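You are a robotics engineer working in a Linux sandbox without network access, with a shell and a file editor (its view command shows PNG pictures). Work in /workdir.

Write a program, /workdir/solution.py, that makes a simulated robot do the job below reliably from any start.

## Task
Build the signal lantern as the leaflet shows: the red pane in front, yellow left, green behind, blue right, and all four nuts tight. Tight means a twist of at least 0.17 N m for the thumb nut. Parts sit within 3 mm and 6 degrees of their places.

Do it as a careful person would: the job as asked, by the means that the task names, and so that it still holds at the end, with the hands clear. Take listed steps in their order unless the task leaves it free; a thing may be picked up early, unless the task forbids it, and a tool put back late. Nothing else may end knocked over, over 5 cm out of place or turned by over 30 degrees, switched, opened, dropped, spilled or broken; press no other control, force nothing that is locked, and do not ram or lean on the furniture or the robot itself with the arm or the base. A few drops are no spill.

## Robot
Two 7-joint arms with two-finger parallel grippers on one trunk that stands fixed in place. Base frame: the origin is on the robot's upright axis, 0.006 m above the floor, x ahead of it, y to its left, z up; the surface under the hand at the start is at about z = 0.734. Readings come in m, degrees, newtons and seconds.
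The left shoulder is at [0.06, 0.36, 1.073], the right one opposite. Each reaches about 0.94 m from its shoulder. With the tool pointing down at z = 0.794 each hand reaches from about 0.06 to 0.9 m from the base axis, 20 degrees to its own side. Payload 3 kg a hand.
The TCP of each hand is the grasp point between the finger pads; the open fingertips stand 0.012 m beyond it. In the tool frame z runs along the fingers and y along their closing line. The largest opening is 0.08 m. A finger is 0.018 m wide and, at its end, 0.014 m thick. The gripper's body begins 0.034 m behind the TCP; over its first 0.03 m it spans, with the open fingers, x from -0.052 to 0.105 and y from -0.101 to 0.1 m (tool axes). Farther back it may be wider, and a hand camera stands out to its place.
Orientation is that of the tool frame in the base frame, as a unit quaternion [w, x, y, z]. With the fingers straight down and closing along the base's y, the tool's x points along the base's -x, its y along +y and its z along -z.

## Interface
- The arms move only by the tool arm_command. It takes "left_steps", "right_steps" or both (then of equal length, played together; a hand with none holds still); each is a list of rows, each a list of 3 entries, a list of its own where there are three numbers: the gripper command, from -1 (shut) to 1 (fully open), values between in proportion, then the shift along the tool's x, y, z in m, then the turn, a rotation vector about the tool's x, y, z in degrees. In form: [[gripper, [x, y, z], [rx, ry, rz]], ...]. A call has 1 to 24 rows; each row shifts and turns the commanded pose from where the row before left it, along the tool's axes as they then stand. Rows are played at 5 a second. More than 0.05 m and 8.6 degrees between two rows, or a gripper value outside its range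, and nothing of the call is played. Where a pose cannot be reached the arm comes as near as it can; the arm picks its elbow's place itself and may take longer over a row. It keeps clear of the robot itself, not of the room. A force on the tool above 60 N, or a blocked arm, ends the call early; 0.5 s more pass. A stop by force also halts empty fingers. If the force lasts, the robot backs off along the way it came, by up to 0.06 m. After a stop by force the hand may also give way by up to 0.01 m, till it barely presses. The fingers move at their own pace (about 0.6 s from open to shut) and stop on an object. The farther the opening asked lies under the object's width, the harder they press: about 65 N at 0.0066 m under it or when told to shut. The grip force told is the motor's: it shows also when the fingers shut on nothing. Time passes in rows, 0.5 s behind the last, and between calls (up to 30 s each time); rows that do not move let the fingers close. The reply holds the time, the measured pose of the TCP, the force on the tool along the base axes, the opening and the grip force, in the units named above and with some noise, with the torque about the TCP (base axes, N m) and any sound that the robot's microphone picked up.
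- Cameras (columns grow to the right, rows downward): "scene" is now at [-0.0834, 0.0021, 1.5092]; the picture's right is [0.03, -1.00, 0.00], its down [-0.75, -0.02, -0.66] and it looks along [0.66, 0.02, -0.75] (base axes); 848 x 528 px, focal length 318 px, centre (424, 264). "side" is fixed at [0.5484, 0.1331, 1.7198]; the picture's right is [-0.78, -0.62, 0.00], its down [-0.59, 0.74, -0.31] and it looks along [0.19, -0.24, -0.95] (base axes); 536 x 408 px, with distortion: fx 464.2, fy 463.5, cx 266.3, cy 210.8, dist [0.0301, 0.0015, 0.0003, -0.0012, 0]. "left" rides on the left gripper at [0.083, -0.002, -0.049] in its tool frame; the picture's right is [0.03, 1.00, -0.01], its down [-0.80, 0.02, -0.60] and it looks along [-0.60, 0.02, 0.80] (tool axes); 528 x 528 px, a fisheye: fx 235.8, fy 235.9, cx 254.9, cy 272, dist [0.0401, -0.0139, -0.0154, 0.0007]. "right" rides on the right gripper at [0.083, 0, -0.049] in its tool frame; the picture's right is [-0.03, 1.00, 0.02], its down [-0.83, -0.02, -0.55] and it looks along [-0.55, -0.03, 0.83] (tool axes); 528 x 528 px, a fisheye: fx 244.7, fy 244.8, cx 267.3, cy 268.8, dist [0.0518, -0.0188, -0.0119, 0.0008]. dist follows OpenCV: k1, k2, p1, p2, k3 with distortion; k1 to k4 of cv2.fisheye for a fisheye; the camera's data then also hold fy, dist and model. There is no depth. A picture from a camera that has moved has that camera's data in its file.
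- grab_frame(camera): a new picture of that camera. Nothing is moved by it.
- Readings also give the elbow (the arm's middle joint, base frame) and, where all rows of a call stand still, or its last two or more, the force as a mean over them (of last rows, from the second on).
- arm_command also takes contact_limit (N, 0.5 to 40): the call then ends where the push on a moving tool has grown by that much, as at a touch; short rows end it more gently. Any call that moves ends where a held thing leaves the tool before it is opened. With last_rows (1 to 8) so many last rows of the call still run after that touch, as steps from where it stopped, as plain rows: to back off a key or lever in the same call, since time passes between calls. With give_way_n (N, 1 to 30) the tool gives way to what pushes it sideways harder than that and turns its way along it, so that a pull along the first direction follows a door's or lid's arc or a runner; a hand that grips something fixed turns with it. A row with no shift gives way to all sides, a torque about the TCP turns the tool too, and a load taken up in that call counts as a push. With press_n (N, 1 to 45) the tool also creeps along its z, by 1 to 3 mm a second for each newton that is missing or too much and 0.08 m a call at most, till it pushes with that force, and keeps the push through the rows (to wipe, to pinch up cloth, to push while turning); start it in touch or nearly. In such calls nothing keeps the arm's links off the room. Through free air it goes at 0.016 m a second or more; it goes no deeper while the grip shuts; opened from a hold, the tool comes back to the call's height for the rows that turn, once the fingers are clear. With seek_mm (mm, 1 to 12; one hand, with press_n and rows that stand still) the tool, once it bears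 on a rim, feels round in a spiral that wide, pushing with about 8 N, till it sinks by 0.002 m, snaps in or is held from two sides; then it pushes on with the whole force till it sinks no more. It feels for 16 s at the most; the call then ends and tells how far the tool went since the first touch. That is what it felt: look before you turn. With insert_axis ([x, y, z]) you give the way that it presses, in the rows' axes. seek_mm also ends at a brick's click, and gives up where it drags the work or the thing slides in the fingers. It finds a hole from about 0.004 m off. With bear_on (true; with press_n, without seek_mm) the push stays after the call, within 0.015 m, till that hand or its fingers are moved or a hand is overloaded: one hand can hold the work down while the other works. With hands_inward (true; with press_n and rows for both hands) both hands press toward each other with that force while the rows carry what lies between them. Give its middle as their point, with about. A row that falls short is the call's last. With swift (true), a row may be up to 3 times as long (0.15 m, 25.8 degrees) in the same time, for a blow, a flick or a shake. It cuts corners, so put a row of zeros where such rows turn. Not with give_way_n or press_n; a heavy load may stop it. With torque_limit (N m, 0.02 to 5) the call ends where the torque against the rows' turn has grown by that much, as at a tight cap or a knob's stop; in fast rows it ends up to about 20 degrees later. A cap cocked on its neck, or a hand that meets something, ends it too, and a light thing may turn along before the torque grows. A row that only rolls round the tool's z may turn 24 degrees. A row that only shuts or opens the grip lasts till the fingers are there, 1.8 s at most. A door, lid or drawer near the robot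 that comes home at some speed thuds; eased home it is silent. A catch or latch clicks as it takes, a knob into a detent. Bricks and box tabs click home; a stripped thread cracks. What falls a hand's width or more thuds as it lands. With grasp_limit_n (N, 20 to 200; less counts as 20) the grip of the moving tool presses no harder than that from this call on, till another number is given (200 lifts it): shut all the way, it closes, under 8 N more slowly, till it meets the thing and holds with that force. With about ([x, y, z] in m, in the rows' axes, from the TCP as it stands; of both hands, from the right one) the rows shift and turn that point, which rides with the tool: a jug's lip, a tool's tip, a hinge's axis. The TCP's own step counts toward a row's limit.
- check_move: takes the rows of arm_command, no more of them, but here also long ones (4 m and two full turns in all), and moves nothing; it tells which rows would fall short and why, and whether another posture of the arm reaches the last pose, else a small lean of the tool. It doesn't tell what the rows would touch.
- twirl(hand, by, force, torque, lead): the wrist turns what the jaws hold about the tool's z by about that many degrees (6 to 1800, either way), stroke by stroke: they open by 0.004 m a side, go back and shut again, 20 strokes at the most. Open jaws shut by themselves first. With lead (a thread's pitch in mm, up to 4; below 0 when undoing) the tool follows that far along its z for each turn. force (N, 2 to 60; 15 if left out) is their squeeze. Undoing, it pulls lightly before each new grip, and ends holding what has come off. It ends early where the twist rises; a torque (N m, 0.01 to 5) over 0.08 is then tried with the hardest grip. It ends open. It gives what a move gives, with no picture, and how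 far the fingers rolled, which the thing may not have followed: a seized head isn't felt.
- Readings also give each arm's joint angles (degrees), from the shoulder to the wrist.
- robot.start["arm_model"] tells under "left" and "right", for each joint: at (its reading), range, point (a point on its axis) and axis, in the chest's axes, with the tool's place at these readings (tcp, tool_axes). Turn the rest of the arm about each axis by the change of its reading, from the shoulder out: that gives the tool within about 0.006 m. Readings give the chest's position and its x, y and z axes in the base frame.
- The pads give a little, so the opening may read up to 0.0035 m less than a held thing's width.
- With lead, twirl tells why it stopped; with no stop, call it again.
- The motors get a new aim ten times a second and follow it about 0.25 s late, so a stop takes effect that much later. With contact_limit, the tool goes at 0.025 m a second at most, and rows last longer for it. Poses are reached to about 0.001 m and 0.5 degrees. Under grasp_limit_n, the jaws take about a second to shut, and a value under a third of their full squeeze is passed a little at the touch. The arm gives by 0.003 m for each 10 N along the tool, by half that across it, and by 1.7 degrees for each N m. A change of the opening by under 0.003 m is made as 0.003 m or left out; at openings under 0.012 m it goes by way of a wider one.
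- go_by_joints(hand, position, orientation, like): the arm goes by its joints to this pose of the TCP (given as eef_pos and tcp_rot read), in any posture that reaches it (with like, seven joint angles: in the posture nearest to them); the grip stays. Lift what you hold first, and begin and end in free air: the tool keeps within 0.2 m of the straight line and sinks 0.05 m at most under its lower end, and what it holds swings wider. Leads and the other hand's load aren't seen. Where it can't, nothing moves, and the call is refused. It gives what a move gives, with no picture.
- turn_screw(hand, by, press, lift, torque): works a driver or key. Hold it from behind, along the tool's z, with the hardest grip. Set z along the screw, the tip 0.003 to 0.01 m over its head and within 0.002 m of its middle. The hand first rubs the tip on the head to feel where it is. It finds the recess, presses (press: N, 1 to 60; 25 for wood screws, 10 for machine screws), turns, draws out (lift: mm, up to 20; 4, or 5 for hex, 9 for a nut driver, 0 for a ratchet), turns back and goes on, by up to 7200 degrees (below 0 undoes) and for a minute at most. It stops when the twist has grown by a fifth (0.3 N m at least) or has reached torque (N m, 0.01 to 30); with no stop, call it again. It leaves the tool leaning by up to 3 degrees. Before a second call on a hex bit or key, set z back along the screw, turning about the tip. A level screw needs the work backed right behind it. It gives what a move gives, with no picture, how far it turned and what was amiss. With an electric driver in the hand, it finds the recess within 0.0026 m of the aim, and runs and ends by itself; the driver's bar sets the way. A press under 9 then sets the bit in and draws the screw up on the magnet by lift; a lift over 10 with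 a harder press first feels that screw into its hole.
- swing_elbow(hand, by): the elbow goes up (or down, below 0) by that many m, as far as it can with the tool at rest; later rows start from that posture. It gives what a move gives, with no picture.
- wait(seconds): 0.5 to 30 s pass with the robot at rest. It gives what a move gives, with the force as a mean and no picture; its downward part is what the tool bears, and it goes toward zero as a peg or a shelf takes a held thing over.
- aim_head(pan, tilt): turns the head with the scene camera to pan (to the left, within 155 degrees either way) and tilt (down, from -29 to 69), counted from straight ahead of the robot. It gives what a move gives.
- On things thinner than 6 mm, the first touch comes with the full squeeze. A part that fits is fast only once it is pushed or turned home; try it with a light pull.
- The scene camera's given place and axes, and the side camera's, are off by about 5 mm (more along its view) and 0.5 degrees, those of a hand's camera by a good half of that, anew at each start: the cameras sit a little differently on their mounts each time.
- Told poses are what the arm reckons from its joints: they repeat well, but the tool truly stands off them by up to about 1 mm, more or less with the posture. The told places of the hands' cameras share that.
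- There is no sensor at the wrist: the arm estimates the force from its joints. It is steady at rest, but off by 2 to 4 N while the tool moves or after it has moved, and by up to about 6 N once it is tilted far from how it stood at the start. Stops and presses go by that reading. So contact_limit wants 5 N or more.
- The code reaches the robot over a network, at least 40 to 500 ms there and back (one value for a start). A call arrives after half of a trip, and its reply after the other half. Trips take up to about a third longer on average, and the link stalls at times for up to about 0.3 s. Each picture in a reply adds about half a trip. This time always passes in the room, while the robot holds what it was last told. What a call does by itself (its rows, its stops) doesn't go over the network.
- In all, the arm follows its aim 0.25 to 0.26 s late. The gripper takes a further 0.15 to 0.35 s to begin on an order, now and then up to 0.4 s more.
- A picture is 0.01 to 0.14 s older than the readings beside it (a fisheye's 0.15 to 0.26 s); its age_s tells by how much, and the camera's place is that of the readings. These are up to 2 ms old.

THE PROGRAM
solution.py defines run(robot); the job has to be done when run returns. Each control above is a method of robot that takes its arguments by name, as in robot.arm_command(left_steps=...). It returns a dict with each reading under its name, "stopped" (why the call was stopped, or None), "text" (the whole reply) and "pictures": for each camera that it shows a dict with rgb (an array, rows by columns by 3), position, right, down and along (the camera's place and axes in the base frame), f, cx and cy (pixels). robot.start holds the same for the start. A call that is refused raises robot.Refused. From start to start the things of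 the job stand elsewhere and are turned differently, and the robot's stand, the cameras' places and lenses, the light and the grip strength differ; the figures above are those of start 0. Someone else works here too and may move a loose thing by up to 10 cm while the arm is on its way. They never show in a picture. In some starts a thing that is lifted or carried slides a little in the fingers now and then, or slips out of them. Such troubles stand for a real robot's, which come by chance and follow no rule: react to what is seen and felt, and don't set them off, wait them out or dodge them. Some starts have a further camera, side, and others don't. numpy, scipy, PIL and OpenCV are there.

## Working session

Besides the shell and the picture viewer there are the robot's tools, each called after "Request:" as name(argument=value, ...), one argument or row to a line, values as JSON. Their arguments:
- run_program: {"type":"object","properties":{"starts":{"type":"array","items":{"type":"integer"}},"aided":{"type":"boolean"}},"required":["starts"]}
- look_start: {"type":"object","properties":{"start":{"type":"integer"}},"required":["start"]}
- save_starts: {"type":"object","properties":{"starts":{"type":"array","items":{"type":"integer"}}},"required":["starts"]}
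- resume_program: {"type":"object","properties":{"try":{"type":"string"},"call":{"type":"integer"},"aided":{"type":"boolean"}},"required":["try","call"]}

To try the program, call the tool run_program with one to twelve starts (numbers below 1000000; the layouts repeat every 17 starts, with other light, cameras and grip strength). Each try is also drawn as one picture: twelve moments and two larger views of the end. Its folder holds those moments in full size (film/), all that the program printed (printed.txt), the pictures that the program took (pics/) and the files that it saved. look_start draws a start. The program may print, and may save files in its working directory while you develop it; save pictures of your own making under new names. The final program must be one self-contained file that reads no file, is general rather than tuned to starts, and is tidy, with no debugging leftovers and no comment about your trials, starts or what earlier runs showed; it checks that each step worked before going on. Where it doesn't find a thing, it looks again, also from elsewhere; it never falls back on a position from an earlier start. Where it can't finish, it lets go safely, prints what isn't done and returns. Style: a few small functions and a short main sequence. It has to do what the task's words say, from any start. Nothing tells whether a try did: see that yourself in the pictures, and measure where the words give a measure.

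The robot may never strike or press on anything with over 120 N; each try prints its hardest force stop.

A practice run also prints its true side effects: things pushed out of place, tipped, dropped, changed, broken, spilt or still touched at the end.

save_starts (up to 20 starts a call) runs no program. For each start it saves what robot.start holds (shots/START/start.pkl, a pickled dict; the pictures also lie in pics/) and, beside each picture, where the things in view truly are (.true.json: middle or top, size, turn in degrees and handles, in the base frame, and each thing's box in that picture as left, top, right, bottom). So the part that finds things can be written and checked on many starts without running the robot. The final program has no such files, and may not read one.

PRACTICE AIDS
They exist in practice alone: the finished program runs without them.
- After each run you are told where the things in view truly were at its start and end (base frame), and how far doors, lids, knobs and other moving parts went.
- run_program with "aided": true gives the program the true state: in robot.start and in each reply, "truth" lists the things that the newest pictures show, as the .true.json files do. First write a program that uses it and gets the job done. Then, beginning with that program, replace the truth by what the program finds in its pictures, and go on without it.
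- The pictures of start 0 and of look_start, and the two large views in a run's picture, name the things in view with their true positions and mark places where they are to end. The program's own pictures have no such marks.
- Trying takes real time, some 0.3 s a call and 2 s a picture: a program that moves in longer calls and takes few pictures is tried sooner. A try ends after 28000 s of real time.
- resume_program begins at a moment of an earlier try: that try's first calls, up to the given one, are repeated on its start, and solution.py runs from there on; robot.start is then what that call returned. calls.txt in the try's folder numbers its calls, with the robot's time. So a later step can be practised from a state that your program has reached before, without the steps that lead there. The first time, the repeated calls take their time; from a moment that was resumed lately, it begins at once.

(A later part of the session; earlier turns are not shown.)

```bash
cd /workdir && sed -n 1,600p solution.py
```

```text
"""Builds the signal lantern: candle, four posts, four panes, roof and four thumb nuts.

The hands' cameras find each part by fitting a model of its edges. One hand carries the part while the
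other watches; it is lowered by touch and checked afterwards. What has moved or fallen is searched for anew.
"""
import contextlib
import copy
import dataclasses
import functools
import heapq
import itertools
import operator

import cv2
import numpy as np
from scipy import ndimage
from scipy.spatial import ConvexHull
from scipy.spatial.transform import Rotation

MM = 0.001
UP, FLAT = np.array([(0.0, 0.0, 1.0), (1.0, 1.0, 0.0)])
CORNERS = ((1, 1), (-1, 1), (-1, -1), (1, -1))
QUARTERS = (0, 90, 180, 270)
FIRST, LAST = operator.itemgetter(0), operator.itemgetter(-1)
GAMMA = 1.6
AREA = np.array([(0.28, -0.64), (0.96, 0.6)])  # the part of the table that is searched, x and y

# Colours, by the logarithms of green, red / green and blue / green, counted from the table's.
TINTS = {
    "table": lambda g, r, b: (g > -0.6) & (abs(r + 0.02) < 0.14) & (abs(b - 0.02) < 0.17),
    "dark": lambda g, r, b: (g < -0.4) & (b > 0.03) & (r > -0.05) & (r < 0.4),
    "white": lambda g, r, b: (g > -0.2) & (r > 0.05) & (r < 0.4) & (b > -0.12),
    "brass": lambda g, r, b: (r - b > 0.35) & (b < -0.12) & (r > 0.05) & (r < 0.75),
    "wood": lambda g, r, b: (r > 0.22) & (r < 0.75) & (b < 0.05),
    "red": lambda g, r, b: r > 0.62,
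    "yellow": lambda g, r, b: (b < -0.45) & (r > 0.1) & (r < 0.72),
    "green": lambda g, r, b: (r + b < -0.32) & (r < 0.08),
    "blue": lambda g, r, b: (b - r > 0.33) & (b > 0.35),
}


class Trouble(Exception):
    """A step has not worked."""


# ---------------------------------------------------------------- geometry

def turn(vector):
    """Rotation matrix of a rotation vector in degrees."""
    return cv2.Rodrigues(np.radians(np.asarray(vector, float)))[0]


def turn_of(matrix):
    return Rotation.from_matrix(matrix).as_rotvec(degrees=True)


def about_z(degrees):
    return turn([0, 0, degrees])


def yaw_of(matrix):
    return np.degrees(np.arctan2(matrix[1, 0], matrix[0, 0]))


def tilt_of(matrix):
    return np.degrees(np.arccos(np.clip(matrix[2, 2], -1, 1)))


def wrap(degrees, period=360):
    return (degrees + period / 2) % period - period / 2


def norm(v):
    return np.linalg.norm(v, axis=-1)


def unit(v):
    return v / (norm(v)[..., None] + 1e-12)


def pointing_down(yaw, pitch=0.0, lean=0.0):
    """Tool axes with the fingers down and the hand's camera looking toward yaw."""
    return about_z(yaw) @ turn([lean, 0, 0]) @ turn([0, 180 - pitch, 0])


class Pose:
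    """Axes R (as columns) and origin p."""

    def __init__(self, R=None, p=(0, 0, 0)):
        self.R = np.eye(3) if R is None else np.array(R, float)
        self.p = np.array(p, float)

    def __matmul__(self, other):
        return Pose(self.R @ other.R, self.R @ other.p + self.p)

    def inverse(self):
        return Pose(self.R.T, -self.R.T @ self.p)

    def outer(self, points):
        return np.asarray(points, float) @ self.R.T + self.p

    def inner(self, points):
        return (np.asarray(points, float) - self.p) @ self.R

    def moved(self, shift=(0, 0, 0), degrees=(0, 0, 0)):
        """Shifted along, and turned in place about, the outer axes."""
        return Pose(turn(degrees) @ self.R, self.p + shift)

    def raised(self, height):
        return Pose(self.R, self.p + height * UP)


# ---------------------------------------------------------------- pictures

class View:
    """A picture, its lens and the pose of its camera."""

    def __init__(self, picture):
        self.rgb = picture["rgb"].astype(np.float32)
        self.focal = np.array([picture["f"], picture.get("fy", picture["f"])])
        self.centre = np.array([picture["cx"], picture["cy"]]) - 0.5
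        self.fisheye = picture["dist"] if picture.get("model") == "fisheye" else None
        u, _, vt = np.linalg.svd(np.column_stack([picture[k] for k in ("right", "down", "along")]))
        self.told = self.pose = Pose(u @ vt, picture["position"])
        self.screens = []  # the hands, which hide what is behind them
        self.tones = np.log(cv2.GaussianBlur(self.rgb, (0, 0), 0.8) + 10)

    def corrected(self, error):
        other = copy.copy(self)
        other.pose = self.told @ error
        return other

    def shifted(self, shift):
        return self.corrected(self.told.inverse() @ self.pose.moved(shift))

    def pixels(self, points):
        c = self.pose.inner(points)
        if self.fisheye is None:
            gain = 1 / np.maximum(c[..., 2], 1e-6)
        else:
            radius = np.hypot(c[..., 0], c[..., 1]) + 1e-12
            angle = np.minimum(np.arctan2(radius, c[..., 2]), 1.3)
            gain = angle * np.polyval([*self.fisheye[::-1], 1], angle ** 2) / radius
        return self.centre + self.focal * c[..., :2] * gain[..., None]

    def rays(self, pixels):
        xy = (np.asarray(pixels, float) - self.centre) / self.focal
        radius = norm(xy)
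        angle = np.arctan(radius)
        if self.fisheye is not None:
            for _ in range(8):
                angle = radius / np.polyval([*self.fisheye[::-1], 1], np.minimum(angle, 1.3) ** 2)
        rays = np.concatenate([unit(xy) * np.sin(angle)[..., None], np.cos(angle)[..., None]], -1)
        return rays @ self.pose.R.T

    def on_level(self, pixels, z):
        rays = self.rays(pixels)
        return self.pose.p + rays * (z - self.pose.p[2]) / np.minimum(rays[..., 2:], -0.05)

    def colours(self, pixels, image=None, how=cv2.INTER_LINEAR):
        """The picture's values at a 2D array of pixel places."""
        image = self.rgb if image is None else image
        return cv2.remap(image, pixels.astype(np.float32), None, how, borderMode=cv2.BORDER_REPLICATE)

    def balance(self, level):
        """Counts the tones from the table's, so that light and white balance drop out."""
        pixels = np.stack(np.meshgrid(*(np.arange(0, n, 8) for n in self.rgb.shape[1::-1])), -1).reshape(-1, 2)
        points = self.on_level(pixels, level)
        on_table = np.all((points[:, :2] > AREA[0]) & (points[:, :2] < AREA[1]), axis=1) & self.shows(points)
        tones = self.tones[pixels[on_table, 1], pixels[on_table, 0]]
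        if len(tones) > 20:
            green = tones @ (-1, 1.5, -0.5)
            self.tones = self.tones - np.median(tones[green >= np.percentile(green, 25)], axis=0)

    def tinted(self, points, tint):
        """Whether the picture has that tint at a 2D array of points."""
        red, green, blue = np.moveaxis(self.colours(self.pixels(points), self.tones), -1, 0)
        return TINTS[tint](green, red - green, blue - green)

    def shows(self, points, things=()):
        """Which points lie in the picture and behind neither a hand nor one of the things."""
        pixels = self.pixels(points)
        good = np.all((pixels > 5) & (pixels < np.array(self.rgb.shape[1::-1]) - 6), axis=-1)
        if self.fisheye is not None:
            good &= norm(pixels - self.centre) < 0.47 * self.rgb.shape[0]
        for thing in [*things, *self.screens]:
            if good.any():
                good[good] = ~thing.hides(points[good], self.pose.p)
        return good


class Shape:
    """A model in mm: solids that hide what is behind them, and edges that show in a picture.

    An edge's tone is the way in which the logarithm of the colour changes toward its inner side.
    Solids without a tone have no edges.
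    """

    def __init__(self, spacing=2.0):
        self.spacing = spacing
        self.boxes, self.drums, self.flanks = [], [], []
        self.samples = np.zeros((0, 6, 3))  # place, direction, inward, tone and the two faces' normals

    def _add(self, *columns):
        self.samples = np.concatenate([self.samples, np.stack(np.broadcast_arrays(*columns), 1)])

    def _between(self, a, b):
        count = max(1, int(norm(b - a) / self.spacing + 0.37))
        return a + np.outer((np.arange(count) + 1) / (count + 1), b - a)

    def _round(self, radius):
        angle = np.linspace(0, 2 * np.pi, max(16, int(6.3 * radius / self.spacing)), endpoint=False)
        return np.column_stack([np.cos(angle), np.sin(angle), 0 * angle])

    def box(self, x, y, half_x, half_y, low, high, tone=None, along=(0, 1, 2), trim=0.0):
        middle, half = np.array([x, y, (low + high) / 2]), np.array([half_x, half_y, (high - low) / 2])
        self.boxes.append((middle - half, middle + half))
        for axis, (i, j) in itertools.product(along if tone is not None else (), CORNERS):
            way, first, second = np.roll(np.eye(3), -axis, 0) * [[1], [i], [j]]
            centre, arm = middle + (first + second) * half, way * (half[axis] - trim)
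            self._add(self._between(centre - arm, centre + arm), way, -first - second, tone, first, second)
        return self

    def drum(self, x, y, radius, low, high, tone=None, ends=(-1, 1)):
        self.drums.append((x, y, radius, low, high))
        if tone is not None:
            self.flanks.append((self._between(np.array([x, y, low]), np.array([x, y, high])), radius, tone))
            self.rims(x, y, radius, low, high, tone, ends)
        return self

    def rims(self, x, y, radius, low, high, tone, ends=(-1, 1), wall=1):
        """The rims of a drum or, with wall = -1, of a hole."""
        out = self._round(radius)
        for end in ends:
            places = np.array([x, y, high if end > 0 else low]) + radius * out
            self._add(places, np.cross(UP, out), -end * UP - wall * out, tone, end * UP, wall * out)
        return self

    def spot(self, radius, z, tone):
        """A round mark about the axis."""
        out = self._round(radius)
        self._add(z * UP + radius * out, np.cross(UP, out), -out, tone, UP, -UP)
        return self

    def border(self, a, b, inward, tone, turns=(0,)):
        """A straight edge of a mark, repeated at those turns about z."""
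        for R in map(about_z, turns):
            self._add(self._between(R @ a, R @ b), unit(R @ b - R @ a), R @ inward, tone, UP, -UP)
        return self

    def outline(self, eye):
        """Place, direction, inward and tone of the samples that are outlines or marks from eye."""
        facing = np.einsum("nfk,nk->nf", self.samples[:, 4:], eye - self.samples[:, 0]) > 0
        parts = [self.samples[facing[:, 0] != facing[:, 1], :4]]
        for axis, radius, tone in self.flanks:
            offset = (eye - axis[0])[:2]
            spread = np.arccos(min(1.0, radius / (norm(offset) + 1e-9)))
            for angle in np.arctan2(offset[1], offset[0]) + np.array([-spread, spread]):
                out = np.array([np.cos(angle), np.sin(angle), 0])
                parts.append(np.stack(np.broadcast_arrays(axis + radius * out, UP, -out, tone), 1))
        return np.concatenate(parts).transpose(1, 0, 2)

    def hides(self, points, eye, margin):
        """Which lines of sight from eye to the points pass through a solid grown by margin."""
        way = points - eye
        way[np.abs(way) < 1e-9] = 1e-9
        hidden = np.zeros(len(points), bool)
        for low, high in np.array(self.boxes, float):
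            a, b = (low - margin - eye) / way, (high + margin - eye) / way
            hidden |= np.maximum(np.minimum(a, b).max(1), 0) < np.minimum(np.maximum(a, b).min(1), 1)
        flat = (way[:, :2] ** 2).sum(1)
        for x, y, radius, low, high in self.drums:
            offset = eye[:2] - (x, y)
            middle = -(way[:, :2] @ offset) / flat
            half = np.sqrt(np.maximum(middle ** 2 - (offset @ offset - (radius + margin) ** 2) / flat, 0))
            a, b = (low - margin - eye[2]) / way[:, 2], (high + margin - eye[2]) / way[:, 2]
            enter = np.maximum(np.maximum(middle - half, np.minimum(a, b)), 0)
            hidden |= enter < np.minimum(np.minimum(middle + half, np.maximum(a, b)), 1)
        return hidden

    def distance(self, points):
        """From each point to the nearest solid."""
        gaps = [norm(np.maximum(np.maximum(low - points, points - high), 0))
                for low, high in np.array(self.boxes, float)]
        for x, y, radius, low, high in self.drums:
            across = np.maximum(norm(points[:, :2] - (x, y)) - radius, 0)
            gaps.append(np.hypot(across, np.maximum(np.maximum(low - points[:, 2], points[:, 2] - high), 0)))
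        return np.min(gaps, axis=0)

    def frame(self):
        """Points along all edges of the solids."""
        wires = Shape(6.0)
        for low, high in self.boxes:
            wires.box(*((low + high) / 2)[:2], *((high - low) / 2)[:2], low[2], high[2], STEEL, trim=-3)
        for drum in self.drums:
            wires.rims(*drum, STEEL)
        return wires.samples[:, 0]


class Thing:
    """A shape at a pose; size is the length in m of one model mm."""

    def __init__(self, name, shape, pose, size=MM):
        self.name, self.shape, self.pose, self.size = name, shape, pose, size
        self.lead = 0.03  # by how much this way round is likelier than end for end

    def at(self, pose):
        return Thing(self.name, self.shape, pose, self.size)

    def point(self, local):
        return self.pose.outer(np.asarray(local, float) * self.size)

    def local(self, points):
        return self.pose.inner(points) / self.size

    def middle(self):
        return self.point((self.shape.frame.min(0) + self.shape.frame.max(0)) / 2)

    def bottom(self):
        return min(self.point(self.shape.frame)[:, 2].min(), self.pose.p[2])

    def stands(self):
        return self.pose.R[2, 2] > 0.7

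    def is_plumb(self):
        return abs(self.pose.R[2, 2]) > 0.9999

    def flipped(self):
        """The thing turned end for end."""
        return self.at(self.pose @ Pose(turn((0, 180, 0)), 2 * self.pose.inner(self.middle())))

    def berth(self):
        """Level axes along the thing, on the plumb line through its middle."""
        return Pose(about_z(yaw_of(self.pose.R)), self.middle() * FLAT + self.pose.p * UP)

    def hides(self, points, eye, margin=0.8):
        return self.shape.hides(self.local(points), self.local(eye), margin)

    def distance(self, points):
        return self.shape.distance(self.local(points)) * self.size

    def gap(self, others):
        """The least distance to any of the other things."""
        own = self.point(self.shape.frame)
        return min([min(other.distance(own).min(), self.distance(other.point(other.shape.frame)).min())
                    for other in others], default=1.0)


class Outline:
    """The samples of a thing's edges that a view can show, with their inward normals in the picture."""

    def __init__(self, view, thing, others):
        local, ways, inward, tone = thing.shape.outline(thing.local(view.pose.p))
        points = thing.point(local)
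        pixels = view.pixels(points)
        along = view.pixels(thing.point(local + 0.1 * ways)) - pixels
        normal = unit(along[:, ::-1] * (1, -1))
        normal[((view.pixels(thing.point(local + 0.1 * inward)) - pixels) * normal).sum(1) < 0] *= -1
        length = norm(along) * 10 * thing.shape.spacing
        own = ~thing.hides(points, view.pose.p, -0.05) & (length > 0.2)
        keep = own & view.shows(points, others)
        self.local, self.pixels, self.normal, self.tone = local[keep], pixels[keep], normal[keep], tone[keep]
        self.share = np.minimum(length[keep] / 3, 1)
        self.visible = keep.sum() / max(own.sum(), 1)


class Edges(Outline):
    """Where the picture shows those edges, searched within reach pixels of the model's."""

    def __init__(self, view, thing, others, reach):
        super().__init__(view, thing, others)
        self.offset, self.strength = self._search(view, reach) if len(self.local) else np.zeros((2, 0))
        self.found = self.pixels + self.offset[:, None] * self.normal
        self.weight = self.share * np.clip((self.strength - 3) / 15, 0, 1)

    def _search(self, view, reach):
        steps = np.arange(-reach - 3, reach + 3.1, 0.5)
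        places = self.pixels[:, None] + steps[None, :, None] * self.normal[:, None]
        along = self.normal[:, None, ::-1] * (1, -1)
        profile = np.maximum(sum(view.colours(places + k * along, how=cv2.INTER_CUBIC) for k in (-1, 0, 1)) / 3, 0)
        change = ndimage.gaussian_filter1d(np.log(profile + 10), 1.5, axis=1, order=1)
        level = profile.mean(axis=(1, 2), keepdims=True) + 10
        light = level / GAMMA * (profile / level) ** GAMMA  # a lens blurs light, not grey values
        slope = 2 * norm(ndimage.gaussian_filter1d(light, 1.2, axis=1, order=1))
        peak = (slope >= np.roll(slope, 1, 1)) & (slope > np.roll(slope, -1, 1)) & (np.abs(steps) <= reach)
        peak &= (change * self.tone[:, None]).sum(2) >= 0
        best = np.argmax(peak * slope * np.exp(-(steps / reach) ** 2), axis=1).clip(1, len(steps) - 2)
        rows = np.arange(len(best))
        before, top, after = (slope[rows, best + k] for k in (-1, 0, 1))
        between = 0.5 * (after - before) / np.maximum(2 * top - before - after, 1e-6)
        return steps[best] + 0.5 * between.clip(-1, 1), top * peak[rows, best]

    def misses(self, view, thing):
        return ((view.pixels(thing.point(self.local)) - self.found) * self.normal).sum(1)


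def agreement(edges, within=1.0):
    """The part of the model's visible edges that the pictures bear out."""
    hit = sum((e.share * (e.strength > 6) * (np.abs(e.offset) < within)).sum() for e in edges)
    return hit / max(sum(e.share.sum() for e in edges), 5)


def fit(sightings, spread, reaches=(5, 3, 2, 1.5), start=None):
    """The numbers x for which the (view, thing, others) of sightings(x) match their pictures best.

    spread is how far each number is expected to lie from zero. Also gives the edges found.
    """
    spread = np.asarray(spread, float)
    x = np.zeros(len(spread)) if start is None else np.array(start, float)
    for reach in reaches:
        edges = [Edges(*sighting, reach) for sighting in sightings(x)]

        def misses(values):
            return np.concatenate([e.misses(*s[:2]) for e, s in zip(edges, sightings(values))])

        now = misses(x)
        slopes = np.column_stack([(misses(x + 1e-3 * step) - now) / 1e-3 for step in np.diag(spread)])
        trust = np.concatenate([e.weight for e in edges])
        change = np.zeros(len(x))
        for width in np.geomspace(reach, 0.3 * reach, 8):
            weight = trust / (1 + ((now + slopes @ change) / width) ** 2) ** 2
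            weighted = slopes.T * weight
            change = -np.linalg.solve(weighted @ slopes + np.eye(len(x)), weighted @ now + x / spread)
        x = x + change * spread
    return x, [Edges(*sighting, 2.5) for sighting in sightings(x)]


# ---------------------------------------------------------------- the kit, in model mm

DARK, BRASS, WAX, WOOD, STEEL = np.array([(-0.3, -0.5, -0.2), (0.7, 0.3, -1), (1.6, -1, 0), (1, -0.8, -0.2), (0, 0, 0)])
PANES = {  # the side of the base, as x and y, and the tone
    "yellow": (-1, 0, (0.5, 0.5, -1)),
    "green": (0, 1, (-0.6, 1, -0.5)),
    "red": (0, -1, (1, -0.8, -0.2)),
    "blue": (1, 0, (-0.5, -0.5, 1)),
}
ORDER = ["candle", *["post"] * 4, *PANES, "roof", *["nut"] * 4]
TIGHT, PITCH = 0.17, 0.85 * MM  # of a nut: N m, and m for each turn
PLATE, ROD, RACK_FLOOR = 63.5, 48.15, 6.0
PLATE_TOP, RING_TOP, POST_TOP, ROOF_TOP, THREAD_TOP, STUD_TOP = 15.1, 26.1, 116.6, 118.8, 124.0, 128.0


def circle(radius, z, count):
    angle = np.linspace(0, 2 * np.pi, count, endpoint=False)
    return np.column_stack([radius * np.cos(angle), radius * np.sin(angle), z + 0 * angle])


def base_shape():
    """The plate's edges are bevelled; the FRONT label lies toward -y."""
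    shape = Shape(2.5).box(0, 0, PLATE, PLATE, 2.1, 12.9, DARK, (0, 1), 2)
    for i, j in CORNERS:
        shape.box(i * ROD, j * ROD, 3.7, 3.7, PLATE_TOP, 110, STEEL, (2,))
        shape.drum(i * ROD, j * ROD, 3.5, 110, 116).drum(i * ROD, j * ROD, 2.5, 116, STUD_TOP, STEEL, ())
    shape.drum(0, 0, 24.2, PLATE_TOP, 26).spot(24.2, RING_TOP, -DARK).spot(21.4, RING_TOP, DARK)
    for side in (-1, 1):
        shape.border((side * 27, -62, PLATE_TOP), (side * 27, -52.2, PLATE_TOP), (-side, 0, 0), -DARK)
    return shape.border((-27, -52.2, PLATE_TOP), (27, -52.2, PLATE_TOP), (0, -1, 0), -DARK)


def post_shape():
    shape = Shape().box(0, 0, 10.45, 10.45, 0, 101, BRASS)
    for side in (-1, 1):
        shape.border((10.45, side * 2.1, 0), (10.45, side * 2.1, 101), (0, -side, 0), DARK, QUARTERS)
    return shape.border((4.05, -4.05, 101), (4.05, 4.05, 101), (-1, 0, 0), DARK, QUARTERS)


def roof_shape():
    """The loop on the chimney lies along x."""
    shape = Shape(2.0).box(0, 0, PLATE, PLATE, 0, 2, DARK, (0, 1), 1)
    shape.drum(0, 0, 36, 2, 8).drum(0, 0, 28, 8, 16).drum(0, 0, 20, 16, 41).drum(0, 0, 22.5, 40, 45)
    shape.drum(0, 0, 14, 45, 50).box(0, 0, 12, 2, 50, 72.3)
    for i, j in CORNERS:
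        shape.rims(i * ROD, j * ROD, 3, 0, 2, DARK, wall=-1)
    return shape


def nut_shape():
    shape = Shape(1.0).drum(0, 0, 11.2, 3.9, 13.6, BRASS).drum(0, 0, 6, 0, 3.9)
    return shape.spot(2.7, 14.3, DARK).spot(2.7, 0, DARK)


@dataclasses.dataclass
class Kind:
    """How one sort of thing looks, is held and is fitted."""

    shape: Shape
    tint: str
    core: np.ndarray    # points that show the tint however the thing is turned about z
    repeat: int         # degrees after which its outline is the same; 0 if it is round
    same: int = 0       # degrees after which it suits its place again
    mark: tuple = None  # points and their tint, which tell like outlines apart
    floor: float = 0    # the height at which it stands when loose
    play: int = 0       # degrees by which it can lean there, about its x
    falls: tuple = ()   # the turns about its x in which it can come to rest after a fall
    props: tuple = ()   # the same, where it leans on something
    rock: int = 0       # degrees from which it rocks back to rest
    ends: bool = False  # whether its top differs from its foot
    tops: tuple = ()    # the heights at which fallen parts can lie on it
    sides: tuple = (0,)  # shifts along its x at which it can be held, and at which its core is repeated
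    hold: float = 0     # the height of the TCP over its foot
    width: float = 0    # between the pads
    slant: int = 0      # how far the tool may be pitched against it for fitting
    places: list = ()   # x, y, z and yaw on the base
    entry: float = 0    # how far over its place it first meets the lantern
    push: float = 7     # newtons with which it is lowered into its place


KINDS = {
    "base": Kind(base_shape(), "dark", circle(40, PLATE_TOP, 8), 90, 360, tops=(PLATE_TOP, STUD_TOP),
                 mark=([(x, -57.5, PLATE_TOP) for x in range(-24, 25, 3)], "white")),
    "roof": Kind(roof_shape(), "dark", circle(48, 2, 8), 90, 180,
                 falls=(0,), props=(10,), tops=(2,), hold=43, width=43, slant=24,
                 mark=(circle(10.3, 0, 16)[:9, [0, 2, 1]] + (0, 0, 60.3), "brass"),
                 places=[(0, 0, POST_TOP, 0)], entry=STUD_TOP - POST_TOP),
    **{colour: Kind(Shape().box(0, 0, 40.35, 1.45, 0, 99, np.array(tone), (0, 2), 3), colour,
                    np.outer((70, 80, 90), UP), 180, 180, floor=RACK_FLOOR, play=6, falls=(90,),
                    props=(12, 27, 42, 57, 75), sides=(0, -18, 18), hold=90, width=3, slant=24,
                    places=[(x * ROD, y * ROD, PLATE_TOP, 90 * x)], entry=POST_TOP - PLATE_TOP)
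       for colour, (x, y, tone) in PANES.items()},
    "pane rack": Kind(Shape(3).box(0, 0, 107.7, 46.3, 0, 25, WOOD, (0, 1), 3), "wood", circle(12, 25, 6),
                      180, tops=(25,)),
    "post rack": Kind(Shape(3).box(0, 0, 103.8, 27, 0, 23, WOOD, (0, 1), 3), "wood", circle(20, 23, 8),
                      180, tops=(23,)),
    "post": Kind(post_shape(), "brass", np.vstack([45 * UP, 65 * UP, circle(7, 80, 4), circle(7, 92, 4)]), 90, 90,
                 floor=RACK_FLOOR, falls=(0, 90), props=(15, 35, 55, 75), hold=90, width=21, slant=40,
                 places=[(i * ROD, j * ROD, PLATE_TOP, 0) for i, j in CORNERS], entry=STUD_TOP - PLATE_TOP),
    "candle": Kind(Shape().drum(0, 0, 19.1, 0, 50.4, WAX), "white", circle(10, 50, 4), 0,
                   falls=(0, 90), rock=18, ends=True, hold=43, width=38.2, slant=24,
                   places=[(0, 0, PLATE_TOP, 0)], entry=RING_TOP - PLATE_TOP, push=18),
    "nut": Kind(nut_shape(), "brass", circle(7, 13, 6), 0,
                falls=(0, 90), rock=18, ends=True, hold=15.5, width=22.3, slant=8,
                places=[(i * ROD, j * ROD, THREAD_TOP, 0) for i, j in CORNERS], entry=STUD_TOP - THREAD_TOP),
}


# ---------------------------------------------------------------- finding things

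def grid(low, high, step, z):
    return np.stack(np.meshgrid(np.arange(low[0], high[0], step), np.arange(low[1], high[1], step), [z],
                                indexing="ij"), -1)[:, :, 0]


def around(point, radius):
    return point[:2] + [[-radius], [radius]]


def nearest(views, point):
    return sorted(views, key=lambda view: norm(view.pose.p[:2] - point[:2]))[:3]


def tint_share(views, points, tint, others=()):
    """For each row of points, the part of their sightings that has the tint."""
    seen = [view.shows(points, others) for view in views]
    hits = sum((view.tinted(points, tint) & shown).sum(-1) for view, shown in zip(views, seen))
    return hits / np.maximum(sum(shown.sum(-1) for shown in seen), 0.6 * points.shape[1])


def find_table(views, level):
    """Points, x and y, that cover the table as far as it is seen."""
    points = grid((0.1, -0.9), (1.1, 0.9), 3 * MM, level)
    tinted = np.array([tint_share(views, row[:, None], "table") > 0.55 for row in points])
    patches = ndimage.label(ndimage.binary_opening(tinted, iterations=3))[0]
    if not patches.any():
        raise Trouble("the table is not to be seen")
    return points[patches == 1 + np.argmax(np.bincount(patches.ravel())[1:]), :2]


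def brightening(view, points):
    """From -1 to 1: how clearly the picture gets brighter over each point, from the row before to the row after."""
    red, shown = view.colours(view.pixels(points), view.tones)[..., 0], view.shows(points)
    return np.clip(np.gradient(red, axis=0) / 0.15, -1, 1) * shown


def find_leaflet(views, level):
    """The card that leans behind the parts, by its foot on the table and then by its two sides."""
    points = grid((0.72, -0.55), (1.05, 0.55), 4 * MM, level)
    votes = sum(brightening(view, points) * view.tinted(points - (0.008, 0, 0), "table")
                * view.tinted(points + (0.008, 0, 0), "white") for view in views)
    lines = []
    for R in map(about_z, np.arange(-30, 30, 0.5)):
        counts = np.bincount(np.rint(points @ R[:, 0] / (4 * MM)).astype(int).ravel(), votes.ravel())
        lines.append((counts.max(), Pose(R, R[:, 0] * counts.argmax() * 4 * MM + level * UP)))
    across = np.arange(-800, 800, 4)
    face = np.stack(np.meshgrid([0], across, np.arange(10, 220, 5), indexing="ij"), -1)[0] * MM
    cards = []
    for lean in range(5, 29):
        pose = max(lines, key=FIRST)[1] @ Pose(turn((0, lean, 0)))
        steps = sum(brightening(view, pose.outer(face)).mean(1) for view in views)
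        sides = (steps[:, None] - steps) * (abs(across - across[:, None] - 445) < 70)
        right, left = across[list(np.unravel_index(sides.argmax(), sides.shape))]
        shape = Shape().box(20, (left + right) / 2, 20, (left - right) / 2 + 8, 0, 340)
        cards.append((sides.max(), Thing("leaflet", shape, pose)))
    return max(cards, key=FIRST)[1]


def contrast(views, thing, shifts, others):
    """From 0 to 1 for each shift of the thing: how well its outline stands out in the pictures."""
    total, count = np.zeros(len(shifts)), 0.0
    for view in views:
```

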